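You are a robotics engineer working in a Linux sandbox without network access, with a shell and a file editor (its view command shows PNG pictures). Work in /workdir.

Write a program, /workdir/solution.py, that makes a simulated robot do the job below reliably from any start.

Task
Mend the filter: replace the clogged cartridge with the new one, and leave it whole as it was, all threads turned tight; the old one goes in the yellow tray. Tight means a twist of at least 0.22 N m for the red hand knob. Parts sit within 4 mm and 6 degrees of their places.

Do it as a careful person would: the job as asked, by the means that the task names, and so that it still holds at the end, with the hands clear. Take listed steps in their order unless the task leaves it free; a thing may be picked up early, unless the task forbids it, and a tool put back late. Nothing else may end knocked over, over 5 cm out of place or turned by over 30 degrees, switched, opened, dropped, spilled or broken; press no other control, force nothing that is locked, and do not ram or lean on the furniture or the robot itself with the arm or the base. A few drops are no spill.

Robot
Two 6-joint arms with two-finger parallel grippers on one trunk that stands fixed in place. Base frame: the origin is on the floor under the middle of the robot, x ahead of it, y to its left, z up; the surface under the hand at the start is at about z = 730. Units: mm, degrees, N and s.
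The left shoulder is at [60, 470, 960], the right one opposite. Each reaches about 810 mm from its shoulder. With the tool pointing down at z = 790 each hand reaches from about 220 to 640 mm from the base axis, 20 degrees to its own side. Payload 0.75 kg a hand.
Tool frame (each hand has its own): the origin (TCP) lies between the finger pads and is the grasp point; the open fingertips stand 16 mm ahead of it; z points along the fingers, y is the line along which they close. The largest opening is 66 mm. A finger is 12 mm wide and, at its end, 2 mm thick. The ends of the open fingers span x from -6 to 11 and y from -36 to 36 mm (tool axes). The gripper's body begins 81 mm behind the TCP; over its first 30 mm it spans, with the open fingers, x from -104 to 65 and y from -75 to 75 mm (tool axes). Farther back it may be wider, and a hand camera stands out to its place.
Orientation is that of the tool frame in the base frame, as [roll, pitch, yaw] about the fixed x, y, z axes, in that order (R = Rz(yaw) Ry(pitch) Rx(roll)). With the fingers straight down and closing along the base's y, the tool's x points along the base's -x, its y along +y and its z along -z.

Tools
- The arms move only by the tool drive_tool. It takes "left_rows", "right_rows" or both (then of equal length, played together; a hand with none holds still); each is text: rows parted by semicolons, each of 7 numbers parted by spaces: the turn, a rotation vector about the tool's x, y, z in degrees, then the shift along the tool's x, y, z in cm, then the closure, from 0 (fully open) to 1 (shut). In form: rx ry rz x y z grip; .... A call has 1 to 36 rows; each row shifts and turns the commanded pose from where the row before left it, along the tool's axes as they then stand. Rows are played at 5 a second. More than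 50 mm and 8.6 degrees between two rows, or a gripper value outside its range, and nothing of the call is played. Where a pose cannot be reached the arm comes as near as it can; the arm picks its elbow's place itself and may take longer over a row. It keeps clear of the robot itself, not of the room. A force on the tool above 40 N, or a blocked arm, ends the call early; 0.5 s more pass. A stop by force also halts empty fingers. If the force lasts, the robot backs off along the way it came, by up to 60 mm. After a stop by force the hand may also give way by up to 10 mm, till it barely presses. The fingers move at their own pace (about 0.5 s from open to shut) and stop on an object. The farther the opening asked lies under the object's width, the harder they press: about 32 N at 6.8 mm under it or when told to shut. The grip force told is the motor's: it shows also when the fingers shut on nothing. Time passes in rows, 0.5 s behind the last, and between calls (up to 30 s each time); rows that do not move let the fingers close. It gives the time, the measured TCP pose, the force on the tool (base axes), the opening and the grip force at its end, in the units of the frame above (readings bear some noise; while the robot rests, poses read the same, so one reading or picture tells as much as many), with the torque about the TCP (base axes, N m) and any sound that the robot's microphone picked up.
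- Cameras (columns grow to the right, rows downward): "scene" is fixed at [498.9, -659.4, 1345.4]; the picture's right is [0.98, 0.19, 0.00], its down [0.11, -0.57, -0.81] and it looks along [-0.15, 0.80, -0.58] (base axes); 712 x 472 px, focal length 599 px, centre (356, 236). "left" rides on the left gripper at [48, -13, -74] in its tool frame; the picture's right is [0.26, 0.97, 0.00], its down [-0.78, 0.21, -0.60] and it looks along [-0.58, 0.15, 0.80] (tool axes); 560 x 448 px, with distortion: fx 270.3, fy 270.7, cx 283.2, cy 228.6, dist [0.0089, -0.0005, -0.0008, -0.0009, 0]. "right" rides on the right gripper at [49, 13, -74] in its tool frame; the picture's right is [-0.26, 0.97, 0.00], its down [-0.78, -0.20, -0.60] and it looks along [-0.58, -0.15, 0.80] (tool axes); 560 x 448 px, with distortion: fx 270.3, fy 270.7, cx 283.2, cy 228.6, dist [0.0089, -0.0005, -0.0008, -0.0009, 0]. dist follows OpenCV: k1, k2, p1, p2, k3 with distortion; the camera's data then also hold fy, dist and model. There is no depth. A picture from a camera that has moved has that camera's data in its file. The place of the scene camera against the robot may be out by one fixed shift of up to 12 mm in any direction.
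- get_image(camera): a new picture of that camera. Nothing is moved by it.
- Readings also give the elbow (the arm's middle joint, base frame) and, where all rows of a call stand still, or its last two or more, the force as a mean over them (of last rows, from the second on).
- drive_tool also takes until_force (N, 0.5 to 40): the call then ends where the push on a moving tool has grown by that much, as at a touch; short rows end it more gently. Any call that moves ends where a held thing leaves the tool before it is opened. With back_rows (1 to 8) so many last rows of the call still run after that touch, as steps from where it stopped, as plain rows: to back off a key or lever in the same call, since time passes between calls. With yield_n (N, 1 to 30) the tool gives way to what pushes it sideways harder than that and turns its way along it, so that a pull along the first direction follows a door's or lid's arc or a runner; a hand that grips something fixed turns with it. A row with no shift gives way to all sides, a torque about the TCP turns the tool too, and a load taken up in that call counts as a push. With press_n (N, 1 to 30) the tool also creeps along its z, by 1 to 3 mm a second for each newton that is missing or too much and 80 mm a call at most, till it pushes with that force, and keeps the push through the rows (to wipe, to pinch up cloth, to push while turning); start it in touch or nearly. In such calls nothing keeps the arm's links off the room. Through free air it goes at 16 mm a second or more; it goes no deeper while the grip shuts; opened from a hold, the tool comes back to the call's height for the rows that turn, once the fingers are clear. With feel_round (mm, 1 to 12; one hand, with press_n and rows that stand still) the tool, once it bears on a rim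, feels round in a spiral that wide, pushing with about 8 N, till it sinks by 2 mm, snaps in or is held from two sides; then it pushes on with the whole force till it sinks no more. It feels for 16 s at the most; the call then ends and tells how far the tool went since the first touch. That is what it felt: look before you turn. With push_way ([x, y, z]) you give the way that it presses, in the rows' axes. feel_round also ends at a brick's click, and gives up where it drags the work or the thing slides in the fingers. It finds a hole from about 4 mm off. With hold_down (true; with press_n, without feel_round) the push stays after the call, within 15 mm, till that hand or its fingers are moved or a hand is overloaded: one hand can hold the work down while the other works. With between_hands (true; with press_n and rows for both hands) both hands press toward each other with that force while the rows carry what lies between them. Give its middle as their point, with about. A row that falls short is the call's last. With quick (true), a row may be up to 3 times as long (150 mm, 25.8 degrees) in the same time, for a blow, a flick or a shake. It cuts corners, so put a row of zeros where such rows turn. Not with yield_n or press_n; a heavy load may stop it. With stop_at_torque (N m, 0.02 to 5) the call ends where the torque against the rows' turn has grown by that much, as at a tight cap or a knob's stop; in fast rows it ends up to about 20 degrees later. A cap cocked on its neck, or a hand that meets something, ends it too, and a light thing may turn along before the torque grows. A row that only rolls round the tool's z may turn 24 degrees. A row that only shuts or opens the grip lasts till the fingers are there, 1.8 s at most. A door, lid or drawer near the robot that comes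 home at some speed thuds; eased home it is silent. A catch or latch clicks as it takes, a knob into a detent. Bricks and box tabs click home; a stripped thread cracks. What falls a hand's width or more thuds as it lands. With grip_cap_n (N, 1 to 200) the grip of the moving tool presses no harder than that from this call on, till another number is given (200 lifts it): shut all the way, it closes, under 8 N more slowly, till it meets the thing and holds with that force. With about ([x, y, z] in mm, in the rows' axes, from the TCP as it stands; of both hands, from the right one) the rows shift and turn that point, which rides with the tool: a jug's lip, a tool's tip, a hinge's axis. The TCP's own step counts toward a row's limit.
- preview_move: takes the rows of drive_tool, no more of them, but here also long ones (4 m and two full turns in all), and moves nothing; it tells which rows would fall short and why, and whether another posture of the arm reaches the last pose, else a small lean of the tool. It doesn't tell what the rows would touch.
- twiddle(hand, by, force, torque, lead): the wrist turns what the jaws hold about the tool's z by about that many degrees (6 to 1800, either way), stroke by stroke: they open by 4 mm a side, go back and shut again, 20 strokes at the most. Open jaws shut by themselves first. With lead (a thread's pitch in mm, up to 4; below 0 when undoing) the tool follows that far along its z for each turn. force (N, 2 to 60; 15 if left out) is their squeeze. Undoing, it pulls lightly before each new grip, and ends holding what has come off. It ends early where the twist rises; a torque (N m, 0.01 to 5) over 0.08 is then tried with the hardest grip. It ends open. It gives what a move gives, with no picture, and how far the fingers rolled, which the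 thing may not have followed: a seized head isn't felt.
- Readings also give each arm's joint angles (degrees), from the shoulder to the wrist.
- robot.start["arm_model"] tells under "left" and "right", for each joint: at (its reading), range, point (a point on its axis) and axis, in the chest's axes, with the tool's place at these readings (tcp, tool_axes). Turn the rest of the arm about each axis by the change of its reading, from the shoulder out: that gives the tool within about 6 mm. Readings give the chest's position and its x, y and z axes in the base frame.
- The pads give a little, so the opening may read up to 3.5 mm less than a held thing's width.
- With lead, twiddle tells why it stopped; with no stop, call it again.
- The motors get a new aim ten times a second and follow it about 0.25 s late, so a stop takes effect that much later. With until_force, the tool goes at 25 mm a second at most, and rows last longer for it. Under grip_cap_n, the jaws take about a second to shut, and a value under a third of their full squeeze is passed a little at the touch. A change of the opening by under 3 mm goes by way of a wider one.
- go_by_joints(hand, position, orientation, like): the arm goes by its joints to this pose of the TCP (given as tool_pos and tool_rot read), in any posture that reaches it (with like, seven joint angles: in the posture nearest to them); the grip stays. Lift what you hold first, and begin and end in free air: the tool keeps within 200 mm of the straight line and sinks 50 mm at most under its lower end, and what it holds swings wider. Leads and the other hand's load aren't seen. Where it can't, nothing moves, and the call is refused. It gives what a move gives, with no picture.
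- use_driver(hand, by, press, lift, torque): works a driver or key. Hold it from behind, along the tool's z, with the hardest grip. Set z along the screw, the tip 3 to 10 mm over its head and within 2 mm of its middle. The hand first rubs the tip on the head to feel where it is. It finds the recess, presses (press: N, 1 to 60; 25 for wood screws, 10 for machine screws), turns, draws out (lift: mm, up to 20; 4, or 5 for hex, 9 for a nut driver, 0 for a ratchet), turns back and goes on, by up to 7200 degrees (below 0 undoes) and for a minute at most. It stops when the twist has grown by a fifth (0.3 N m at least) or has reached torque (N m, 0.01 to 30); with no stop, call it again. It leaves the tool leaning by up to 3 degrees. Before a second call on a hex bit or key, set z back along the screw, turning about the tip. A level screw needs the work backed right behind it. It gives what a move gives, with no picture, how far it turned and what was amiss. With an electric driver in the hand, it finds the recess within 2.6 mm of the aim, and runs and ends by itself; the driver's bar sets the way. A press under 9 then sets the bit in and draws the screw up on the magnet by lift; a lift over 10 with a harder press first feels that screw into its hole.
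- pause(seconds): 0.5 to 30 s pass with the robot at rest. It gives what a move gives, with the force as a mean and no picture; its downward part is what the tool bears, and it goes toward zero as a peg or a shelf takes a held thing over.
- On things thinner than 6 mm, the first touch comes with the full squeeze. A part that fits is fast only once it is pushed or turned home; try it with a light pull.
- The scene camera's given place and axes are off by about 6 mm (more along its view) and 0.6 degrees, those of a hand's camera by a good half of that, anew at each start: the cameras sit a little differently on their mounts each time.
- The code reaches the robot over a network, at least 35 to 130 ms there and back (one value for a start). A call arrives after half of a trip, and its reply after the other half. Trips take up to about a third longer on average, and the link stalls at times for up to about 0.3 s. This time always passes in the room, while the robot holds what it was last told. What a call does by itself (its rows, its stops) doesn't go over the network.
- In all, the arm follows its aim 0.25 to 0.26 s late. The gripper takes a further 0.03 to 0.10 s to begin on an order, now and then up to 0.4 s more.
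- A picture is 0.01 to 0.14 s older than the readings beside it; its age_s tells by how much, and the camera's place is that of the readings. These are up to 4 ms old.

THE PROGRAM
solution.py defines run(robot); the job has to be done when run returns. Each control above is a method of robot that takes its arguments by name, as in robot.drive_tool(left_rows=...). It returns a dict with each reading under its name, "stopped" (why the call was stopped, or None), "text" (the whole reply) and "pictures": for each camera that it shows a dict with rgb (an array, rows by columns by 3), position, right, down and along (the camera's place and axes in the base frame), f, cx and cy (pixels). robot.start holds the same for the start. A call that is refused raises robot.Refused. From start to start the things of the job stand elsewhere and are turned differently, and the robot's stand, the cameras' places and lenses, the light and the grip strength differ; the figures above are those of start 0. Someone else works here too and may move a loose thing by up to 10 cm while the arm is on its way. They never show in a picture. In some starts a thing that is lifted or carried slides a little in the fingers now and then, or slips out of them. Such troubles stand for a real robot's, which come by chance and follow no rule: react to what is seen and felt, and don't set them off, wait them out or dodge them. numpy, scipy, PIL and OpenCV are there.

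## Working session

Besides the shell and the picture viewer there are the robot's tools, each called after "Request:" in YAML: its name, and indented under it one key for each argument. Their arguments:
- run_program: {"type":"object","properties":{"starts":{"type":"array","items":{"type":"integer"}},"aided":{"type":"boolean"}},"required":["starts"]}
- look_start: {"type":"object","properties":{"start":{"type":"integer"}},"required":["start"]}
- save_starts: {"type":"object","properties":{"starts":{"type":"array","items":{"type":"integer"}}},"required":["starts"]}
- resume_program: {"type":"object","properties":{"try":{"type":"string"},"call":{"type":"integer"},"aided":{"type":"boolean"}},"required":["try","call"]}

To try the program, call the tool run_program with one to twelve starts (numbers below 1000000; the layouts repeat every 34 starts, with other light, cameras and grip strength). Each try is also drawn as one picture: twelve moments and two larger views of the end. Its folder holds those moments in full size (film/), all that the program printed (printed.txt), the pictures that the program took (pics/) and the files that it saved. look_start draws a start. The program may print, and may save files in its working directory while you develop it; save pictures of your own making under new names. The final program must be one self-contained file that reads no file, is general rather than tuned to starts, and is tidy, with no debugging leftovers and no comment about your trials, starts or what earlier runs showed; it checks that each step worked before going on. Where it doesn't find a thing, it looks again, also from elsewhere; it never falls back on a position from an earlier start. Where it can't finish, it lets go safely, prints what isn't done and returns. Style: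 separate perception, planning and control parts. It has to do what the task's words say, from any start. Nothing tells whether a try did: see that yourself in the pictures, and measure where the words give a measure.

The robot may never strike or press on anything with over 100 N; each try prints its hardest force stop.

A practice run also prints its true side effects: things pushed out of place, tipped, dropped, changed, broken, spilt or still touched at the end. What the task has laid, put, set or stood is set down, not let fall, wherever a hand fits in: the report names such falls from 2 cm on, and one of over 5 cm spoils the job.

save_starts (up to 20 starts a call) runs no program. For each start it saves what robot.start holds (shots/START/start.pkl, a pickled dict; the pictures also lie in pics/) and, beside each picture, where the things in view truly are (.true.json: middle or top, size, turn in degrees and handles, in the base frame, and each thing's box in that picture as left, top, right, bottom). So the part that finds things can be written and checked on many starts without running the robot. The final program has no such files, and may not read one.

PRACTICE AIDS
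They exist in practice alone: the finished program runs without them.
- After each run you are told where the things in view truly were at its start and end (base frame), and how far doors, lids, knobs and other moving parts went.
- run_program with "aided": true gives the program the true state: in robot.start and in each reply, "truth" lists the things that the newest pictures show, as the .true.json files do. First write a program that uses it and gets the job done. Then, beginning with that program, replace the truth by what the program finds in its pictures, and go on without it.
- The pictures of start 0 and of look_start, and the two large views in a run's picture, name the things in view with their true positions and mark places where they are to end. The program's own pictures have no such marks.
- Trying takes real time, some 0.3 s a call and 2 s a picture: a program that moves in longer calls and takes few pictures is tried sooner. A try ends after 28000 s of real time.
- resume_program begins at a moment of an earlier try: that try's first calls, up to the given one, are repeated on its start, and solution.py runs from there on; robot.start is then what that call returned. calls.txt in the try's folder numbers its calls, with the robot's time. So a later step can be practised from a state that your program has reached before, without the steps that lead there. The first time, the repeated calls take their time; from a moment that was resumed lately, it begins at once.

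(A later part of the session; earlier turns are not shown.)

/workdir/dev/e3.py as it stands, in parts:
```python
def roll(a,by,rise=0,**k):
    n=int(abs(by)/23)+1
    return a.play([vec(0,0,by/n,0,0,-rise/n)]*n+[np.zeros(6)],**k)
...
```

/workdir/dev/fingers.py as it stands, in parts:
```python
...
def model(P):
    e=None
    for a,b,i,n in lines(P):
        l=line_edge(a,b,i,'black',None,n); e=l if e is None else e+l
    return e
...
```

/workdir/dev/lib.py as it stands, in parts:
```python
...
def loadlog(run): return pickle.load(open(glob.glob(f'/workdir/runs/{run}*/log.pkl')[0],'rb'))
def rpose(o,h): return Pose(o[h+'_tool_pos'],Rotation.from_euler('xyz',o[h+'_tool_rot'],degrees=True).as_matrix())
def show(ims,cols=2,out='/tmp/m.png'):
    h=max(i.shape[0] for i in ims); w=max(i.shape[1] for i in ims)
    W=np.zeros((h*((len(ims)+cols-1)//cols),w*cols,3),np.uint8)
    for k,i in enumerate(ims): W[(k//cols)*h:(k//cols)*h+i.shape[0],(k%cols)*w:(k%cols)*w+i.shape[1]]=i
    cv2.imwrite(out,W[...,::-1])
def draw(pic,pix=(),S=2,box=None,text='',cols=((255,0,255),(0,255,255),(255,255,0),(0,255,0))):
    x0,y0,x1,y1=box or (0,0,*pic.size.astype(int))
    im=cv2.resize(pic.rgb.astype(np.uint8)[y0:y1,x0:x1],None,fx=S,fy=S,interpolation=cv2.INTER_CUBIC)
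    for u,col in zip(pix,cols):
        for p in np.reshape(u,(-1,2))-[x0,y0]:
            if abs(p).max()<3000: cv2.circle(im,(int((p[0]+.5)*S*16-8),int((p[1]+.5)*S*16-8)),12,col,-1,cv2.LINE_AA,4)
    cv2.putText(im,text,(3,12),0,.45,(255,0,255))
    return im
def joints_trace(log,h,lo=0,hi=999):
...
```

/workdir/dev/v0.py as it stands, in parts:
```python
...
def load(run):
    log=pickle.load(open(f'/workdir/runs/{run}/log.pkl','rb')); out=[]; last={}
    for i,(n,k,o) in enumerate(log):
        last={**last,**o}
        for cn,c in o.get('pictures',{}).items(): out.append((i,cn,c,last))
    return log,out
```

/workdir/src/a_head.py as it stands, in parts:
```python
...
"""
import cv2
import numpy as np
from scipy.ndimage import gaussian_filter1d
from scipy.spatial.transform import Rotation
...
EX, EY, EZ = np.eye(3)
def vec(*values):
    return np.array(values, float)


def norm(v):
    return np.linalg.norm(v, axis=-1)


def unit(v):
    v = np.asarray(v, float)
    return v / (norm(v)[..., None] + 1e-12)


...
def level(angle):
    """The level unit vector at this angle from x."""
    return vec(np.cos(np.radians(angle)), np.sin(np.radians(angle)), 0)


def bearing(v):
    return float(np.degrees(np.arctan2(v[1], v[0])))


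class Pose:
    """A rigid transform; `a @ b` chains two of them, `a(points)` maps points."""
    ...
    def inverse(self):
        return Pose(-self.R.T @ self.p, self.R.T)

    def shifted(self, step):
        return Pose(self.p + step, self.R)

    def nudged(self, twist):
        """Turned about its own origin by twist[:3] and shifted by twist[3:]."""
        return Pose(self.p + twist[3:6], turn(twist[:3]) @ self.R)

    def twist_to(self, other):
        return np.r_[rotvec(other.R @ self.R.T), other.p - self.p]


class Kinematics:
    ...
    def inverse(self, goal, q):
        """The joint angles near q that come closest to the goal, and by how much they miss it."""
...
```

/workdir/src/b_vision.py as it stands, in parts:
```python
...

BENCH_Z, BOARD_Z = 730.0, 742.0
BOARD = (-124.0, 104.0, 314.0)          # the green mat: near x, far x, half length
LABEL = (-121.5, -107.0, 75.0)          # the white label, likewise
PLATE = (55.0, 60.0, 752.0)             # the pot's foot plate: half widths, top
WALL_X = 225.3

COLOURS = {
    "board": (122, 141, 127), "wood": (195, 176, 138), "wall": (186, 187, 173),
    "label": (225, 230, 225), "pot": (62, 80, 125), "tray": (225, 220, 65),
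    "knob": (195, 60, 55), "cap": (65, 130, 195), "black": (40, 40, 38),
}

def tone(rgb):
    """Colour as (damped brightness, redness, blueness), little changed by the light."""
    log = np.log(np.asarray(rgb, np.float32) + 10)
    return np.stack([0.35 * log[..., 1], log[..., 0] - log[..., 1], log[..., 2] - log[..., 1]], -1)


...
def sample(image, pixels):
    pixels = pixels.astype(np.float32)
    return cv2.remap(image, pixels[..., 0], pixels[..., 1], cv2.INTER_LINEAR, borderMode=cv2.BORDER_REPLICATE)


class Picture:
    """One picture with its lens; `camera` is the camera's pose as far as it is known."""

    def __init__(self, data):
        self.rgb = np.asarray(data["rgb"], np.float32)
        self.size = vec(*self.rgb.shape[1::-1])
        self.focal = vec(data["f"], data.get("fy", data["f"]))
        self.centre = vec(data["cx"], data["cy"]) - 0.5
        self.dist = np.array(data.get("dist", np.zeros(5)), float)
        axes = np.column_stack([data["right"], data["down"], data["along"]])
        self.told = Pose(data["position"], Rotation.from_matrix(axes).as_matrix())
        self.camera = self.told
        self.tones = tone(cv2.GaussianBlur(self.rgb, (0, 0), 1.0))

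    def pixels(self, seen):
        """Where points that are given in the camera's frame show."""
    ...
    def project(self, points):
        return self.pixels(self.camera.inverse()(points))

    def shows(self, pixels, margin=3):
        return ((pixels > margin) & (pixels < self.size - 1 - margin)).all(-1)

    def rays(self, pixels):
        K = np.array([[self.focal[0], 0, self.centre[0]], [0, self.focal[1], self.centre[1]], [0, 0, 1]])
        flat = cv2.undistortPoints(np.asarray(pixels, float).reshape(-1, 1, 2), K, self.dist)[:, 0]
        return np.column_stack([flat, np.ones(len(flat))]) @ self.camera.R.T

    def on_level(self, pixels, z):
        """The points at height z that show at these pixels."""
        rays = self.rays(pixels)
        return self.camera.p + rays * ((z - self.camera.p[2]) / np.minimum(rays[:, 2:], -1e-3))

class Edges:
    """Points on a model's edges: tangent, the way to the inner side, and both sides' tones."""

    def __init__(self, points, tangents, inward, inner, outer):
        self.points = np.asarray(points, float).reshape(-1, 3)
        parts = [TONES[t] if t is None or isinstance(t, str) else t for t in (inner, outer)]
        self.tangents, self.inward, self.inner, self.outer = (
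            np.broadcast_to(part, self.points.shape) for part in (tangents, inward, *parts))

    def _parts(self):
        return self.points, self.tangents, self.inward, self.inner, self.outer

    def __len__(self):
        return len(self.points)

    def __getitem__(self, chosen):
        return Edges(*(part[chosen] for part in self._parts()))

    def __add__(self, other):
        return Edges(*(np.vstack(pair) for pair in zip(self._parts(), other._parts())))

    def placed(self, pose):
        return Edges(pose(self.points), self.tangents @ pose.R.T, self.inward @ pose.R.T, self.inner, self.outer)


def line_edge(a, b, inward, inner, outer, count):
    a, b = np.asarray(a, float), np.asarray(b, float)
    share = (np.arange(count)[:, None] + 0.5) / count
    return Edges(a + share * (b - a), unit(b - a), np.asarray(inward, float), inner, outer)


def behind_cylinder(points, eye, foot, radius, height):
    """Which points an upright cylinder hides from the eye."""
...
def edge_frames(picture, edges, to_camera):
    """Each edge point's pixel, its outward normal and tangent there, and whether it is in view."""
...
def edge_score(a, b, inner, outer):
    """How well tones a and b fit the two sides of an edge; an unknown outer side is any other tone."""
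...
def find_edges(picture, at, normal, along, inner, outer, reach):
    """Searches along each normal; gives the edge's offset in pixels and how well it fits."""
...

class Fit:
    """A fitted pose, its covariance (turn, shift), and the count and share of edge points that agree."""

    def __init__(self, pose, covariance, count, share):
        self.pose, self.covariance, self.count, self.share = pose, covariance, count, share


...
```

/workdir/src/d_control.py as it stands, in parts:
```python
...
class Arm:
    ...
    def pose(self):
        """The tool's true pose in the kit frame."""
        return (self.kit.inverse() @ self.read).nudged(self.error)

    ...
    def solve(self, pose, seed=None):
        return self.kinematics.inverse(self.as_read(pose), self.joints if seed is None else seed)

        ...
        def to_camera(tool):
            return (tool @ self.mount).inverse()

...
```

```bash
cd /workdir; cat > /tmp/z.py <<'E'
exec(open('/workdir/dev/lib.py').read())
log=loadlog('007')
for i,du,dq,lag,tau,q in joints_trace(log,'left',0,82):
    print(i,len(log[i][1]['left_rows'].split(';')),'du',du[:5],'dq',dq[:5],'lag',lag,'tau',tau[:5])
E
python3 /tmp/z.py
```

```text
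2 12 du [ 23.08  26.11 -17.57  -0.04  -8.55] dq [ 22.69  25.33 -16.2   -0.28  -8.88] lag [ 0.39  0.78 -1.37  0.24  0.32  0.27] tau [ 0.01  0.49  2.19 -0.01  1.52]
4 6 du [-3.39  4.7   4.19  2.95 -7.64] dq [-2.85  5.35  2.11  2.63 -6.79] lag [-0.15  0.14  0.71  0.56 -0.52 -0.26] tau [-0.17 -0.8  -0.48 -0.13  0.17]
6 4 du [ -4.34   6.78 -11.23   0.01   3.94] dq [ -4.43   6.82 -10.18   0.22   3.48] lag [-0.06  0.11 -0.34  0.35 -0.06  0.04] tau [-0.4   1.05  2.51 -0.26  1.37]
11 3 du [ 0.38 -2.17 -0.1  -0.44  0.07] dq [ 0.26 -0.04 -0.47 -0.27  0.34] lag [ 0.05 -2.03  0.03  0.17 -0.33  0.23] tau [ 0.06  0.46 -1.01 -0.02 -0.92]
12 3 du [-0.33 -0.    0.01  0.26 -0.42] dq [-0.05 -0.05 -0.12  0.09 -0.04] lag [-0.23 -1.98  0.16  0.34 -0.71 -0.13] tau [-0.08  1.15  0.32 -0.01 -0.19]
13 3 du [-0.11  2.12  0.73  0.   -0.04] dq [-0.14  0.03  0.61  0.01 -0.77] lag [-0.2   0.11  0.28  0.33  0.03 -0.08] tau [ 0.37 -0.64 -0.51  0.16  0.04]
14 3 du [-0.    0.05 -1.07 -0.    1.01] dq [-0.13  0.25 -0.73  0.17  0.99] lag [-0.07 -0.09 -0.06  0.16  0.06  0.08] tau [-0.46  0.74  1.81 -0.16  1.06]
15 3 du [ 0.33 -2.2   0.75 -0.35 -0.54] dq [ 0.31 -0.15  0.05 -0.42 -0.08] lag [-0.05 -2.15  0.64  0.23 -0.4  -0.34] tau [-0.07  0.06 -1.86  0.06 -1.46]
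16 9 du [-0.24  4.8   5.39  0.41 -8.23] dq [-0.15  2.37  5.35  0.31 -7.89] lag [-0.14  0.28  0.69  0.33 -0.74 -0.24] tau [-0.23 -1.14 -0.54 -0.09  0.24]
17 3 du [ 0.    0.34  0.12  0.   -0.35] dq [ 0.01  0.36  0.27  0.01 -0.63] lag [-0.15  0.26  0.54  0.32 -0.46  0.14] tau [ 0.07 -1.63 -1.41  0.06 -0.21]
19 3 du [-0. -0.  0.  0. -0.] dq [ 0.03  0.23  0.26  0.2  -0.13] lag [-0.17  0.03  0.28  0.12 -0.32 -0.01] tau [ 0.35 -0.78  0.04  0.04  0.37]
20 3 du [-0.  0. -0.  0.  0.] dq [-0.11  0.1  -0.09 -0.01 -0.  ] lag [-0.06 -0.07  0.37  0.12 -0.32  0.21] tau [0.54 0.02 0.7  0.15 0.54]
21 2 du [ 0.    0.   -0.   -0.01  0.01] dq [ 0.02 -0.07  0.19 -0.27 -0.28] lag [-0.08 -0.    0.17  0.38 -0.03 -0.4 ] tau [ 0.25 -0.11  0.88  0.1   0.62]
22 3 du [-0. -0.  0.  0. -0.] dq [ 0.07 -0.    0.01  0.15  0.03] lag [-0.15  0.    0.16  0.24 -0.06 -0.42] tau [ 0.72 -1.39 -1.09  0.26 -0.17]
23 3 du [ 0.  0. -0. -0.  0.] dq [-0.05  0.04 -0.02  0.05  0.07] lag [-0.1  -0.03  0.18  0.19 -0.14 -0.36] tau [ 0.06 -0.27 -0.19  0.02 -0.07]
24 2 du [ 0.    0.   -0.   -0.01  0.  ] dq [-0.02 -0.01  0.09 -0.22 -0.08] lag [-0.08 -0.02  0.08  0.4  -0.05 -0.4 ] tau [-0.29 -0.48 -0.43 -0.08 -0.  ]
25 3 du [ 0.  0. -0. -0.  0.] dq [ 0.06  0.07 -0.09  0.23  0.07] lag [-0.14 -0.09  0.18  0.17 -0.12 -0.3 ] tau [ 0.45 -0.06  0.85 -0.03  0.54]
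26 3 du [-0.  0. -0.  0.  0.] dq [-0.11  0.04 -0.09  0.02  0.15] lag [-0.03 -0.14  0.27  0.14 -0.27 -0.18] tau [0.68 0.57 1.17 0.25 0.52]
27 2 du [ 0.    0.   -0.   -0.01  0.  ] dq [ 0.03 -0.04  0.07 -0.26 -0.08] lag [-0.06 -0.1   0.19  0.39 -0.19 -0.29] tau [ 0.06 -0.68 -0.55  0.09 -0.05]
28 3 du [ 0.  0. -0. -0.  0.] dq [ 0.05  0.04 -0.04  0.12  0.19] lag [-0.11 -0.14  0.24  0.27 -0.38 -0.31] tau [-0.01 -0.97 -0.29  0.04  0.26]
29 3 du [ 0. -0.  0. -0. -0.] dq [ 0.02 -0.04  0.08 -0.22 -0.12] lag [-0.13 -0.1   0.16  0.49 -0.26 -0.29] tau [-0.02 -0.29 -0.1   0.05  0.11]
30 2 du [ 0.    0.   -0.   -0.01 -0.  ] dq [-0.02  0.07 -0.1   0.04  0.08] lag [-0.11 -0.17  0.26  0.44 -0.34 -0.46] tau [ 0.04 -0.17  0.8   0.06  0.73]
31 3 du [-0. -0.  0.  0. -0.] dq [ 0.01 -0.03 -0.02  0.11 -0.02] lag [-0.12 -0.14  0.28  0.33 -0.32 -0.23] tau [-0.05 -0.46  1.72  0.12  1.51]
32 3 du [ 0.  0. -0. -0.  0.] dq [ 0.01  0.01 -0.02  0.    0.01] lag [-0.13 -0.15  0.3   0.33 -0.33 -0.24] tau [0.05 0.03 0.05 0.01 0.08]
33 2 du [ 0.   -0.    0.   -0.01 -0.  ] dq [-0.03  0.04 -0.07  0.04  0.09] lag [-0.09 -0.2   0.38  0.28 -0.43 -0.28] tau [0.17 0.12 0.59 0.13 0.41]
34 3 du [-0. -0.  0.  0. -0.] dq [-0.08 -0.03  0.07  0.13 -0.09] lag [-0.01 -0.17  0.31  0.15 -0.34 -0.05] tau [-0.31 -1.   -0.29  0.11  0.32]
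35 3 du [ 0.  0. -0. -0.  0.] dq [-0.02  0.05 -0.06 -0.14  0.08] lag [ 0.01 -0.22  0.37  0.29 -0.41  0.02] tau [ 0.09 -0.39  0.03  0.11  0.29]
36 2 du [ 0.   -0.    0.   -0.01 -0.01] dq [ 0.03  0.01 -0.02 -0.17  0.02] lag [-0.02 -0.23  0.4   0.46 -0.44 -0.25] tau [-0.32 -0.1   0.29 -0.09  0.33]
37 3 du [-0. -0.  0.  0. -0.] dq [-0.04 -0.04  0.09  0.14 -0.07] lag [ 0.02 -0.19  0.31  0.32 -0.37  0.04] tau [ 0.19 -0.56  0.97  0.28  1.02]
38 3 du [-0.  0. -0.  0.  0.] dq [ 0.01  0.01 -0.03 -0.    0.01] lag [ 0.01 -0.21  0.34  0.32 -0.38  0.13] tau [-0.63 -0.04  0.18 -0.25  0.19]
39 2 du [ 0.   -0.    0.   -0.01 -0.01] dq [-0.01  0.01 -0.01 -0.   -0.01] lag [ 0.02 -0.22  0.35  0.31 -0.38 -0.24] tau [0.47 0.08 0.65 0.18 0.5 ]
40 10 du [ 5.06 -3.61  6.7  -7.32 -8.32] dq [ 0.3   0.03  0.02 -0.42 -0.08] lag [ 4.78 -3.85  7.03 -6.59 -8.62 -0.09] tau [ 0.01  0.24  0.92 -0.    0.61]
41 3 du [-0.73 -1.67 -2.96  3.43  4.3 ] dq [ 0.05 -0.76 -0.21  0.01  0.17] lag [ 4.   -4.76  4.27 -3.17 -4.5   0.  ] tau [-0.14  1.6   1.02 -0.09 -0.06]
42 3 du [ 0.5   1.71  1.01 -1.95 -1.66] dq [-0.02 -0.11  0.06  0.41 -0.08] lag [ 4.52 -2.93  5.22 -5.53 -6.08  0.  ] tau [ 0.11 -0.24  0.5  -0.01  0.55]
43 3 du [-0.02  0.46 -0.29 -0.27 -0.  ] dq [-0.01  0.11 -0.09  0.01  0.08] lag [ 4.51 -2.59  5.02 -5.81 -6.16  0.  ] tau [ 0.02 -0.27  0.82  0.02  0.75]
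44 3 du [-0.14  0.48  0.22 -0.78 -0.43] dq [-0.15  0.1   0.1   0.01 -0.1 ] lag [ 4.52 -2.2   5.14 -6.6  -6.49  0.  ] tau [-0.12 -1.35 -0.91 -0.   -0.1 ]
45 3 du [ 0.  0. -0. -0.  0.] dq [-0.03  0.08 -0.06  0.01  0.08] lag [ 4.55 -2.28  5.2  -6.61 -6.57  0.  ] tau [-0.13 -1.68 -0.59  0.01  0.15]
46 15 du [-4.85  3.4  -6.51  6.82  8.03] dq [-0.16 -0.01 -0.11  0.39  0.2 ] lag [ -0.15   1.13  -1.2   -0.17   1.26 -72.25] tau [ 0.75 -1.32 -0.52  0.2  -0.05]
48 3 du [-0.63 -1.83 -1.83  2.49  2.97] dq [-0.06 -0.02 -0.16 -0.07  0.62] lag [ -0.71  -0.68  -2.87   2.39   3.62 -73.31] tau [-0.01  8.75  5.86 -0.16  0.3 ]
49 3 du [-0.05 -0.17  1.08  0.17 -0.88] dq [ 0.03  0.07 -0.11 -0.06  0.11] lag [ -0.79  -0.93  -1.68   2.62   2.62 -74.14] tau [-0.18  7.96  4.47 -0.24 -0.1 ]
50 3 du [ 0.  0. -0. -0.  0.] dq [-0.01 -0.02 -0.06  0.06  0.  ] lag [ -0.78  -0.9   -1.62   2.56   2.62 -74.11] tau [ 0.05  1.4   0.77 -0.01 -0.03]
51 15 du [ 5.02 -3.43  5.74 -6.65 -7.37] dq [ 0.23 -0.18 -0.05 -0.1  -0.21] lag [ 4.01 -4.15  4.17 -3.99 -4.55  0.  ] tau [-0.03  1.3   1.14 -0.05  0.18]
52 3 du [-0.03 -0.1   0.72  0.03 -1.28] dq [-0.01 -0.08  0.2  -0.28 -0.89] lag [ 3.98 -4.18  4.69 -3.68 -4.94  0.  ] tau [ 0.05 -0.23 -2.18  0.07 -1.46]
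53 3 du [-0.07 -0.05  0.61 -0.41 -0.53] dq [-0.   -0.16  1.1  -0.08 -0.73] lag [ 3.92 -4.07  4.2  -4.02 -4.74  0.  ] tau [-0.02 -0.28 -1.78  0.05 -1.26]
54 3 du [ 0.74  1.14  0.83 -1.86 -1.09] dq [ 0.24  0.02 -0.23 -0.07  0.61] lag [ 4.42 -2.95  5.26 -5.81 -6.44  0.  ] tau [-0.14  1.06  2.28 -0.17  1.18]
55 3 du [-0.13  0.54 -1.33  1.    0.8 ] dq [-0.01 -0.06 -0.65  0.04 -0.  ] lag [ 4.3  -2.34  4.57 -4.84 -5.64  0.  ] tau [0.93 0.98 2.78 0.24 1.58]
56 3 du [-0.26  0.58  0.53 -1.13 -0.61] dq [-0.33  0.25  0.    0.25  0.13] lag [ 4.37 -2.02  5.1  -6.23 -6.37  0.  ] tau [ 0.37 -1.02 -0.6   0.12 -0.15]
57 3 du [ 0.  0. -0. -0.  0.] dq [-0.08 -0.01  0.17  0.22 -0.07] lag [ 4.44 -2.01  4.94 -6.45 -6.3   0.  ] tau [ 0.49 -4.88 -4.16  0.03 -0.89]
58 15 du [-4.89  3.41 -6.46  6.85  8.04] dq [ 0.01 -0.13  0.11  0.21 -0.22] lag [ -0.46   1.54  -1.63   0.19   1.95 -72.22] tau [ 0.64 -3.22 -3.41  0.22 -1.18]
60 3 du [-0.61 -1.94 -2.08  2.38  3.37] dq [-0.05 -0.01 -0.25 -0.11  0.88] lag [ -1.02  -0.39  -3.47   2.67   4.44 -73.7 ] tau [ 0.04  8.22  5.01 -0.19 -0.18]
61 3 du [-0.09 -0.16  1.42  0.24 -1.22] dq [ 0.09 -0.06  0.22  0.04 -0.38] lag [ -1.21  -0.49  -2.27   2.88   3.6  -74.88] tau [ 0.32  5.69  1.3   0.03 -1.45]
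62 3 du [ 0.  0. -0. -0.  0.] dq [-0.01 -0.27 -0.01  0.   -0.06] lag [ -1.2   -0.22  -2.26   2.87   3.66 -74.47] tau [-0.16  0.06 -1.87  0.   -1.34]
63 15 du [ 5.11 -3.5   5.79 -6.74 -7.5 ] dq [ 0.1  -0.13  0.13 -0.28 -0.13] lag [ 3.81 -3.58  3.39 -3.59 -3.71  0.  ] tau [ 0.06 -0.04 -1.27  0.09 -1.01]
64 3 du [ 0.86  1.38  2.46 -2.96 -3.71] dq [ 0.2   0.69 -0.12 -0.37 -0.03] lag [ 4.47 -2.89  5.98 -6.18 -7.4   0.  ] tau [0.05 0.55 1.63 0.03 1.08]
65 3 du [-0.92 -1.04 -2.73  2.84  3.45] dq [-0.01 -0.01 -0.07  0.09 -0.03] lag [ 3.56 -3.93  3.31 -3.43 -3.92  0.  ] tau [ 0.4   1.45  0.75  0.2  -0.13]
66 3 du [-0.18 -0.01 -0.38  0.24  0.38] dq [ 0.01 -0.35  0.01 -0.03  0.04] lag [ 3.37 -3.58  2.92 -3.17 -3.59  0.  ] tau [ 0.23  0.61 -0.58  0.15 -0.81]
67 3 du [-0.07  0.19 -0.13 -0.07 -0.02] dq [-0.12 -0.16  0.03 -0.01  0.03] lag [ 3.42 -3.23  2.77 -3.23 -3.64  0.  ] tau [-0.03  0.08 -1.76  0.02 -1.27]
68 3 du [ 0.69  1.51  2.   -2.58 -2.87] dq [-0.1   0.31  0.48  0.05 -0.3 ] lag [ 4.21 -2.04  4.28 -5.86 -6.22  0.  ] tau [-0.05  0.43  2.1  -0.07  1.32]
69 3 du [ 0.  0. -0. -0.  0.] dq [ 0.1   0.1  -0.12  0.22  0.1 ] lag [ 4.11 -2.13  4.4  -6.08 -6.32  0.  ] tau [ 0.61 -0.44  0.43  0.15  0.45]
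70 15 du [-4.98  3.5  -6.59  6.97  8.22] dq [-0.29 -0.08 -0.04  0.45  0.01] lag [ -0.58   1.44  -2.15   0.44   1.9  -72.23] tau [ 0.34 -5.26 -4.01 -0.02 -0.75]
72 3 du [-0.65 -1.98 -2.11  2.37  3.45] dq [ 0.02 -0.04  0.02 -0.01  0.36] lag [ -1.25  -0.5   -4.27   2.82   4.99 -73.56] tau [ 1.02  7.6   4.49  0.08 -0.47]
73 3 du [ 0.78  1.48  1.21 -1.24 -2.4 ] dq [-0.04  0.03 -0.05  0.02  0.17] lag [ -0.44   0.95  -3.01   1.57   2.42 -73.18] tau [1.4  3.44 4.57 0.37 1.93]
74 3 du [-0. -0.  0.  0. -0.] dq [-0.    0.02  0.01  0.09  0.02] lag [ -0.44   0.94  -3.03   1.48   2.4  -73.25] tau [-0.36 -0.56 -0.68 -0.16 -0.19]
75 15 du [ 4.98 -3.53  6.14 -6.81 -7.74] dq [-0.04  0.01 -0.66 -0.82 -0.26] lag [ 4.58 -2.61  3.78 -4.52 -5.08  0.  ] tau [-0.1   0.75  1.46 -0.03  0.79]
76 3 du [-0.7  -2.23  0.85  1.07  1.05] dq [ 0.47 -1.37  1.22  0.19 -0.07] lag [ 3.4  -3.47  3.4  -3.64 -3.97  0.  ] tau [ 0.09 -0.16 -2.5   0.08 -1.75]
77 3 du [ 1.01  2.11  0.22 -1.54 -2.09] dq [-0.07  0.97 -0.83 -0.1  -0.03] lag [ 4.48 -2.32  4.45 -5.09 -6.03  0.  ] tau [0.64 0.68 2.3  0.27 1.58]
78 3 du [ 0.02  0.12  0.07 -0.13 -0.11] dq [-0.    0.12 -0.14 -0.01 -0.08] lag [ 4.51 -2.31  4.66 -5.21 -6.07  0.  ] tau [0.03 0.02 1.59 0.03 1.33]
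79 3 du [-0.22  0.21  0.91 -1.64 -0.55] dq [-0.09  0.1   0.1  -0.04  0.51] lag [ 4.37 -2.2   5.46 -6.8  -7.13  0.  ] tau [ 0.04 -1.04 -0.87  0.05 -0.31]
80 3 du [-0.4  -1.75 -0.94  2.88  1.73] dq [ 0.02 -0.06  0.12  0.19 -0.28] lag [ 3.95 -3.9   4.4  -4.11 -5.12  0.  ] tau [-0.19  0.04 -1.45 -0.1  -1.03]
81 3 du [-0. -0.  0.  0. -0.] dq [ 0.02 -0.07  0.12 -0.11 -0.14] lag [ 3.93 -3.83  4.29 -4.   -4.98  0.  ] tau [-0.16 -0.1  -1.33  0.06 -0.91]
82 15 du [-5.14  3.43 -6.06  6.91  7.85] dq [ 0.1  -0.1  -0.07  0.04  0.19] lag [ -1.3   -0.3   -1.7    2.87   2.68 -73.94] tau [-0.02  0.49 -0.02 -0.03 -0.24]
```

```bash
cd /workdir; cp -r src dev/src_old; python3 - <<'E'
s=open('src/b_vision.py').read()
head=s[:s.index('class Fit:')]
head=head.replace('''BENCH_Z, BOARD_Z = 730.0, 742.0
BOARD = (-124.0, 104.0, 314.0)          # the green mat: near x, far x, half length
LABEL = (-121.5, -107.0, 75.0)          # the white label, likewise
PLATE = (55.0, 60.0, 752.0)             # the pot's foot plate: half widths, top
WALL_X = 225.3

''','')
head=head.replace('''"knob": (195, 60, 55), "cap": (65, 130, 195), "black": (40, 40, 38),''','''"knob": (195, 60, 55), "cap": (65, 130, 195), "black": (40, 40, 38),
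    "neck": (62, 60, 58), "brass": (200, 160, 50),''')
head=head.replace('''        self.tones = tone(cv2.GaussianBlur(self.rgb, (0, 0), 1.0))
''','''        self.tones = tone(cv2.GaussianBlur(self.rgb, (0, 0), 1.0))
        self.covered = np.zeros(self.rgb.shape[:2], np.uint8)
''')
head=head.replace('''    def shows(self, pixels, margin=3):
        return ((pixels > margin) & (pixels < self.size - 1 - margin)).all(-1)
''','''    def shows(self, pixels, margin=3):
        inside = ((pixels > margin) & (pixels < self.size - 1 - margin)).all(-1)
        index = np.where(inside[..., None], pixels, 0).round().astype(int)
        return inside & (self.covered[index[..., 1], index[..., 0]] == 0)

    def cover(self, seen, rim=4):
        """Leaves out the part of the picture that a body (points in the camera's frame) hides."""
        hull = cv2.convexHull(np.clip(self.pixels(seen), -3000, 3000).astype(np.int32))
        cv2.fillConvexPoly(self.covered, hull, 1)
        cv2.polylines(self.covered, [hull], True, 1, 2 * rim)
''')
head=head.replace('''    def __init__(self, data):
        self.rgb = np.asarray(data["rgb"], np.float32)''','''    def __init__(self, data, gain=1.0):
        self.rgb = np.asarray(data["rgb"], np.float32) * np.float32(gain)''')
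head=head.replace('''class Edges:
    """Points on a model's edges: tangent, the way to the inner side, and both sides' tones."""

    def __init__(self, points, tangents, inward, inner, outer):''','''class Edges:
    """Points on a model's edges: tangent, the way to the inner side, and both sides' tones."""

    def __init__(self, points=(), tangents=EX, inward=EY, inner=None, outer=None):''')
tail='''class Estimate:
    """A pose with the covariance of its turn and shift."""

    def __init__(self, pose, covariance):
        self.pose, self.covariance = pose, covariance


class Match:
    """How many of a model's edge points were looked for in a picture, and how many agree."""

    def __init__(self, count, tried):
        self.count, self.tried, self.share = count, tried, count / max(tried, 1)


def spread(*deviations):
    return np.diag(np.square(np.array(deviations, float)))


SEARCH_STAGES = ((18, 6), (12, 4), (8, 2), (5, 1), (3, 0.6), (2, 0.4))     # reach and tolerance in pixels


def fit_poses(picture, priors, views, reach=12):
    """Refines several estimates together by one picture; gives them and a Match for each view.

    A view is (model, place): model(eye) gives the edges that show from a point in the model's
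    frame, and place(*poses) maps that frame into the camera's.
    """
    prior = block_diag(*(np.linalg.inv(estimate.covariance) for estimate in priors))
    twist = np.zeros(len(prior))

    def poses(guess):
        return [estimate.pose.nudged(part) for estimate, part in zip(priors, guess.reshape(-1, 6))]

    def misses(guess):
        moved = poses(guess)
        return [((picture.pixels(place(*moved)(points)) - found) * across).sum(1)
                for (_, place), (points, found, across, _) in zip(views, pairs)]

    for search, tolerance in (stage for stage in SEARCH_STAGES if stage[0] <= reach):
        pairs = [pair_edges(picture, model, place(*poses(twist)), search) for model, place in views]
        miss = np.concatenate(misses(twist))
        J = np.column_stack([(np.concatenate(misses(twist + 1e-3 * e)) - miss) / 1e-3 for e in np.eye(len(twist))])
        for _ in range(4):
            weight = 1 / (1 + (miss / tolerance) ** 2)
            information = J.T @ (weight[:, None] * J) + prior
            step = -np.linalg.solve(information, J.T @ (weight * miss) + prior @ twist)
            twist, miss = twist + step, miss + J @ step
    covariance = np.linalg.inv(information)
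    estimates = [Estimate(pose, covariance[6 * k:6 * k + 6, 6 * k:6 * k + 6]) for k, pose in enumerate(poses(twist))]
    return estimates, [Match(int((abs(miss) < 0.8).sum()), pair[3]) for miss, pair in zip(misses(twist), pairs)]


def pair_edges(picture, model, to_camera, reach):
    """A model's points, the pixels where their edges were found, the normals there, and how many were sought."""
    edges = model(to_camera.inverse().p)
    at, normal, along, shown = edge_frames(picture, edges, to_camera)
    edges, at, normal, along = edges[shown], at[shown], normal[shown], along[shown]
    if not len(edges):
        return edges.points, at, normal, 0
    offset, score = find_edges(picture, at, normal, along, edges.inner, edges.outer, reach)
    good = score > 0.2
    return edges.points[good], (at + offset[:, None] * normal)[good], normal[good], len(edges)


def rate_guesses(picture, model, places, gap=4):
    """How well a model's edges agree with the picture at each of many similar places in the camera's frame."""
    middle = places[len(places) // 2]
    edges = model(middle.inverse().p)
    if not len(edges):
        return np.zeros(len(places))
    normal = edge_frames(picture, edges, middle)[1]
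    seen = np.array([place(edges.points) for place in places])
    at = picture.pixels(seen)
    score = edge_score(sample(picture.tones, at - gap * normal), sample(picture.tones, at + gap * normal),
                       edges.inner, edges.outer)
    return (score * (seen[..., 2] > 15) * picture.shows(at)).sum(1)


def fit_pose(picture, model, place, covariance, guesses, reach=8, gap=4):
    """Takes the best of the guesses at one pose and refines it; gives an Estimate and a Match."""
    best = rate_guesses(picture, model, [place(guess) for guess in guesses], gap).argmax() if len(guesses) > 1 else 0
    estimates, matches = fit_poses(picture, [Estimate(guesses[best], covariance)], [(model, place)], reach)
    return estimates[0], matches[0]


def grid(*spans):
    """All combinations of offsets; each span is (largest offset, step). The middle row is zero."""
    axes = [np.arange(-(reach // step), reach // step + 1) * step for reach, step in spans]
    return np.stack(np.meshgrid(*axes, indexing="ij"), -1).reshape(-1, len(spans))


'''
open('src/b_vision.py','w').write(head+tail)
s=open('src/a_head.py').read()
s=s.replace("import cv2\n","from collections import namedtuple\n\nimport cv2\n").replace("from scipy.ndimage","from scipy.linalg import block_diag\nfrom scipy.ndimage")
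open('src/a_head.py','w').write(s)
E
cat > src/c_models.py <<'E'
# ======================================================================================
# Perception: what the things look like
# ======================================================================================

BENCH_Z, BOARD_Z, WALL_X = 730.0, 742.0, 225.3
BOARD = (-124.0, 104.0, 314.0)          # the green mat: near x, far x, half length
LABEL = (-121.5, -107.0, 75.0)          # the white label, likewise
PLATE = (55.0, 60.0, 10.0)              # the pot's foot plate: half widths, height
FULL_OPENING = 66.0

Drum = namedtuple("Drum", "radius low high colour dent", defaults=(0.0,))     # dent: between five lobes


def drum_outline(drum, count=60):
    """Points round a drum at height 0, and the tangents there."""
    angle = np.linspace(0, 2 * np.pi, count, endpoint=False)
    radius = drum.radius - drum.dent * (1 - np.cos(5 * angle)) / 2
    points = radius[:, None] * np.column_stack([np.cos(angle), np.sin(angle), 0 * angle])
    return points, unit(np.roll(points, -1, 0) - np.roll(points, 1, 0))


def drum_edges(drum, eye, count=60):
    """A drum's outline as seen from the eye."""
    points, tangents = drum_outline(drum, count)
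    outward = np.cross(tangents, EZ)
    side_shows = ((eye - points) * outward).sum(1) > 0
    edges = Edges()
    for z, up in ((drum.high, 1), (drum.low, -1)):
        face_shows = up * (eye[2] - z) > 0
        rim = Edges(points + z * EZ, tangents, -outward if face_shows else -up * EZ, drum.colour, None)
        edges += rim[side_shows != face_shows]
    if not drum.dent and drum.high - drum.low > 8 and norm(eye[:2]) > drum.radius:
        for side in (-1, 1):
            out = level(bearing(eye) + side * np.degrees(np.arccos(drum.radius / norm(eye[:2]))))
            foot = drum.radius * out
            edges += line_edge(foot + (drum.low + 1) * EZ, foot + (drum.high - 1) * EZ, -out, drum.colour, None, 6)
    return edges


def stack_edges(drums, eye):
    """The outlines of a stack of drums, without what the drums hide of each other."""
    edges = Edges()
    for drum in drums:
        if drum.colour:
            own = drum_edges(drum, eye)
            for other in drums:
                if other is not drum:
                    own = own[~behind_cylinder(own.points, eye, other.low * EZ, other.radius, other.high - other.low)]
            edges += own
    return edges


def board_edges(eye):
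    """The edges of the fixed things: the mat, its label and the foot of the wall."""
    near, far, end = BOARD
    z = BOARD_Z
    edges = line_edge((far, -end, z), (far, end, z), -EX, "board", "wood", 90)
    edges += line_edge((WALL_X, -450, BENCH_Z), (WALL_X, 450, BENCH_Z), -EX, "wood", "wall", 70)
    for x, inward in zip(LABEL[:2], (EX, -EX)):
        edges += line_edge((x, -LABEL[2], z), (x, LABEL[2], z), inward, "label", "board", 25)
    for side in (-1, 1):
        edges += line_edge((near, side * 85, z), (near, side * end, z), EX, "board", "wood", 35)
        edges += line_edge((near, side * end, z), (far, side * end, z), -side * EY, "board", "wood", 40)
        y = side * LABEL[2]
        edges += line_edge((LABEL[0] + 2, y, z), (LABEL[1] - 2, y, z), -side * EY, "label", "board", 6)
    return edges[~behind_cylinder(edges.points, eye, vec(0, 0, 750), 51, 108)]


def pot_edges(eye):
    """The edges of the pot's foot plate, in the pot's frame."""
    edges = Edges()
    for side in (-1, 1):
        for out, across, reach, half in ((side * EX, EY, *PLATE[:2]), (side * EY, EX, *PLATE[1::-1])):
            middle = out * reach + EZ * (2 if eye @ out > reach else PLATE[2])
            edges += line_edge(middle - (half - 4) * across, middle + (half - 4) * across, -out, "pot", "board", 26)
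    return edges[~behind_cylinder(edges.points, eye, 8 * EZ, 51, 108)]


def finger_corners(side, opening, back):
    """Where a finger's two long outline edges are, this far back from its tip, in the tool frame."""
    y, z = opening / 2, 14.95 - back
    return (vec(-0.74 - 0.350 * back, side * (y - 0.08 + 0.095 * back), z),
            vec(8.83 + 0.211 * back, side * (y + 2.47 + 0.402 * back), z))


def finger_edges(eye):
    """The outline of the open fingers in the hand's camera."""
    edges = Edges()
    for side in (-1, 1):
        far, near = zip(*(finger_corners(side, FULL_OPENING, back) for back in (3, 30, 50)))
        edges += line_edge((0.3, side * 33, 14.95), (7.8, side * 33, 14.95), -EZ, "black", None, 10)
        edges += line_edge(far[0], far[2], EX, "black", None, 22)
        edges += line_edge(near[0], near[1], -EX, "black", None, 20)
    return edges


E
cat > /tmp/z.py <<'E'
exec(open('/workdir/dev/lib.py').read())
import os,time
def cal(p,m):
    return fit_pose(p,finger_edges,Pose.inverse,spread(.25,.25,.25,5,5,5),[m.shifted(g) for g in grid((8,2),(6,2),(8,2))],12,5)
for run in ('006','007'):
    log=loadlog(run); last=log[0][2]
    for i,(n,k,o) in enumerate(log):
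        if n!='get_image': last=o
        for h,d in (o.get('pictures') or {}).items():
            if h!='scene' and last[h+'_width']>65:
                p=Picture(d); m=rpose(last,h).inverse()@p.told; t=time.time(); e,f=cal(p,m); print(run,i,h,m.twist_to(e.pose),f.count,f.tried,round(time.time()-t,2))
C=[]
for s in sorted(int(s) for s in os.listdir('shots')):
    st=pickle.load(open(f'shots/{s}/start.pkl','rb'))
    for h in ('left','right'):
        p=Picture(st['pictures'][h]); m=rpose(st,h).inverse()@p.told; e,f=cal(p,m); C.append((f.count,s,h,m.twist_to(e.pose)))
C.sort(key=lambda c:c[0]); print(*C[:10],sep='\n'); T=np.array([c[3] for c in C]); print(T.mean(0),T.std(0),abs(T).max(0))
E
python3 /tmp/z.py
```

```text
006 0 right [-0.1  -0.07  0.15 -1.37 -2.95 -1.14] 103 104 0.03
006 0 left [ 0.18 -0.01 -0.21  0.67 -2.72 -1.19] 103 104 0.02
006 2 right [-0.07 -0.1   0.11 -1.6  -3.01 -1.4 ] 104 104 0.02
006 12 right [ 0.23  0.03 -0.86 -3.81 -6.7   6.61] 83 104 0.02
006 14 left [-0.22 -0.04  0.71 -0.97  0.46  5.16] 79 104 0.02
006 24 left [-0.22 -0.02  0.73 -1.27  0.28  5.38] 85 104 0.02
006 26 left [ 0.14 -0.01 -0.16  1.28 -2.99 -1.03] 102 104 0.02
006 28 left [ 0.16  0.   -0.2   1.25 -2.71 -1.2 ] 100 104 0.02
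006 30 left [ 0.12 -0.02 -0.15  0.64 -2.98 -1.28] 96 104 0.02
006 32 left [ 0.12 -0.05 -0.11  0.49 -3.23 -1.03] 101 104 0.02
006 34 left [ 0.21 -0.   -0.17  1.24 -3.51 -1.09] 94 104 0.02
006 39 left [ 0.11 -0.03 -0.13  0.78 -2.9  -1.23] 103 104 0.02
006 44 left [ 0.15 -0.   -0.18  0.48 -2.74 -1.35] 103 104 0.02
006 53 left [ 0.14 -0.   -0.15  0.65 -2.93 -1.15] 97 104 0.02
006 66 left [ 0.12 -0.03 -0.1   0.7  -3.22 -1.23] 99 104 0.02
006 73 left [ 0.12 -0.04 -0.16  0.56 -3.12 -1.54] 103 104 0.02
006 78 left [ 0.14 -0.04 -0.13  0.87 -2.96 -0.83] 104 104 0.02
006 82 left [ 0.15  0.05 -0.18  0.97 -3.65 -0.93] 97 104 0.02
006 84 left [ 0.1  -0.05 -0.16  1.25 -2.89 -2.18] 103 104 0.02
006 90 left [ 0.09 -0.04 -0.19  0.89 -2.57 -1.45] 104 104 0.02
006 92 left [ 0.16  0.02 -0.19  1.54 -3.48 -1.58] 96 104 0.02
006 94 left [ 0.17  0.03 -0.18  1.6  -3.9  -1.4 ] 94 104 0.02
006 96 left [ 0.08 -0.02 -0.13  0.86 -2.96 -1.03] 103 104 0.02
006 100 left [ 0.17 -0.06 -0.17  0.75 -3.53 -1.16] 101 104 0.02
006 104 left [ 0.18 -0.04 -0.15  0.92 -3.41 -0.99] 103 104 0.02
007 0 right [-0.1  -0.07  0.15 -1.37 -2.95 -1.14] 103 104 0.02
007 0 left [ 0.18 -0.01 -0.21  0.67 -2.72 -1.19] 103 104 0.02
007 3 left [ 0.14 -0.01 -0.15  0.76 -2.66 -1.13] 104 104 0.02
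007 5 left [ 0.15 -0.04 -0.2   0.58 -2.74 -1.34] 103 104 0.02
007 18 left [ 0.1  -0.01 -0.13  0.66 -3.02 -1.13] 103 104 0.02
007 197 right [-0.09 -0.07  0.07 -0.92 -3.1  -1.21] 98 104 0.02
(62, 20, 'right', array([ 0.29, -0.05, -0.88, -1.5 , -0.9 ,  6.91]))
(63, 17, 'right', array([ 0.11,  0.03, -0.19, -0.89, -0.5 ,  3.91]))
(75, 22, 'right', array([ 0.19,  0.01, -0.71, -0.25, -2.44,  5.62]))
(78, 35, 'left', array([-0.1 ,  0.01,  0.46, -2.45, -1.9 ,  8.81]))
(80, 31, 'right', array([ 0.22, -0.02, -0.88, -2.76, -4.75,  4.69]))
(82, 103, 'right', array([ 0.18, -0.02, -0.65,  0.78,  1.67,  2.16]))
(89, 42, 'left', array([ 0.16, -0.1 , -0.12,  5.57, -1.66, -9.84]))
(91, 9, 'left', array([ 0.08,  0.17, -0.01,  2.74,  1.24,  0.02]))
(93, 19, 'right', array([ 0.15, -0.1 ,  0.12, -1.15, -1.91, -2.91]))
(96, 16, 'left', array([-0.03, -0.05, -0.01,  4.73, -0.96, -3.38]))
[ 0.04 -0.01 -0.04 -0.06 -0.4   0.04] [0.15 0.09 0.26 3.16 1.89 3.69] [0.45 0.21 0.88 9.47 4.75 9.84]
```

```bash
cd /workdir; sed -i 's/(8,2))\],12,5)/(4,2))],18,5)/' /tmp/z.py; python3 /tmp/z.py | awk 'NR<8 || NR>31'
```

```text
006 0 right [-0.1  -0.07  0.15 -1.37 -2.95 -1.14] 103 104 0.02
006 0 left [ 0.18 -0.01 -0.21  0.68 -2.72 -1.19] 103 104 0.02
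006 2 right [-0.07 -0.1   0.11 -1.6  -3.01 -1.4 ] 104 104 0.02
006 12 right [-0.05 -0.09  0.11 -1.3  -2.86 -1.5 ] 104 104 0.02
006 14 left [ 0.15 -0.01 -0.15  0.8  -2.88 -1.37] 104 104 0.02
006 24 left [ 0.09 -0.   -0.16  0.51 -3.15 -1.16] 104 104 0.02
006 26 left [ 0.14 -0.01 -0.16  1.28 -2.99 -1.03] 102 104 0.02
(63, 20, 'right', array([ 0.29, -0.04, -0.87, -1.5 , -0.87,  6.87]))
(64, 17, 'right', array([ 0.11,  0.04, -0.12, -0.94, -0.41,  3.81]))
(70, 12, 'right', array([ 0.19,  0.09, -0.32, -0.11, -4.28,  6.16]))
(70, 29, 'right', array([ 0.2 ,  0.01, -0.79, -2.15, -1.58,  5.73]))
(72, 30, 'right', array([ 0.24,  0.01, -0.56,  2.53, -4.19,  4.55]))
(75, 22, 'right', array([ 0.19,  0.02, -0.71, -0.25, -2.44,  5.6 ]))
(78, 35, 'left', array([-0.1 ,  0.01,  0.46, -2.45, -1.91,  8.78]))
(82, 31, 'right', array([ 0.22, -0.01, -0.9 , -2.77, -4.77,  4.7 ]))
(82, 103, 'right', array([ 0.18, -0.02, -0.65,  0.78,  1.67,  2.16]))
(89, 42, 'left', array([ 0.15, -0.11, -0.12,  5.57, -1.68, -9.8 ]))
[ 0.05 -0.01 -0.06 -0.14 -0.51  0.26] [0.16 0.09 0.28 3.13 1.95 3.79] [0.45 0.21 0.9  9.47 4.77 9.8 ]
```

```bash
cd /workdir; cat > /tmp/z2.py <<'E'
exec(open('/workdir/dev/lib.py').read())
def cal(p,m):
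    return fit_pose(p,finger_edges,Pose.inverse,spread(.25,.25,.25,5,5,5),[m.shifted(g) for g in grid((8,2),(6,2),(4,2))],18,5)
ims=[]
for s,h in ((20,'right'),(17,'right'),(12,'right'),(29,'right'),(35,'left'),(42,'left')):
    st=pickle.load(open(f'shots/{s}/start.pkl','rb'))
    p=Picture(st['pictures'][h]); m=rpose(st,h).inverse()@p.told; e,f=cal(p,m); p.camera=e.pose
    pr=pair_edges(p,finger_edges,e.pose.inverse(),18)
    ims.append(draw(p,[p.project(finger_edges(0).points),pr[1]],S=1.5,box=(60,110,500,448),text=str(s)))
    print(s,[p.rgb[y,x] for x,y in ((100,200),(150,200),(440,240),(420,400))])
show(ims,3)
E
python3 /tmp/z2.py
```

```text
20 [array([234., 213., 162.], dtype=float32), array([230., 210., 161.], dtype=float32), array([36., 36., 35.], dtype=float32), array([192., 193., 181.], dtype=float32)]
17 [array([214., 193., 143.], dtype=float32), array([214., 192., 146.], dtype=float32), array([41., 41., 39.], dtype=float32), array([199., 197., 184.], dtype=float32)]
12 [array([235., 218., 168.], dtype=float32), array([237., 224., 174.], dtype=float32), array([44., 41., 41.], dtype=float32), array([211., 212., 200.], dtype=float32)]
29 [array([240., 234., 178.], dtype=float32), array([238., 235., 179.], dtype=float32), array([41., 44., 40.], dtype=float32), array([217., 220., 203.], dtype=float32)]
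35 [array([51., 50., 44.], dtype=float32), array([64., 58., 45.], dtype=float32), array([56., 54., 50.], dtype=float32), array([232., 232., 215.], dtype=float32)]
42 [array([52., 49., 42.], dtype=float32), array([51., 46., 36.], dtype=float32), array([66., 58., 50.], dtype=float32), array([35., 35., 30.], dtype=float32)]
```

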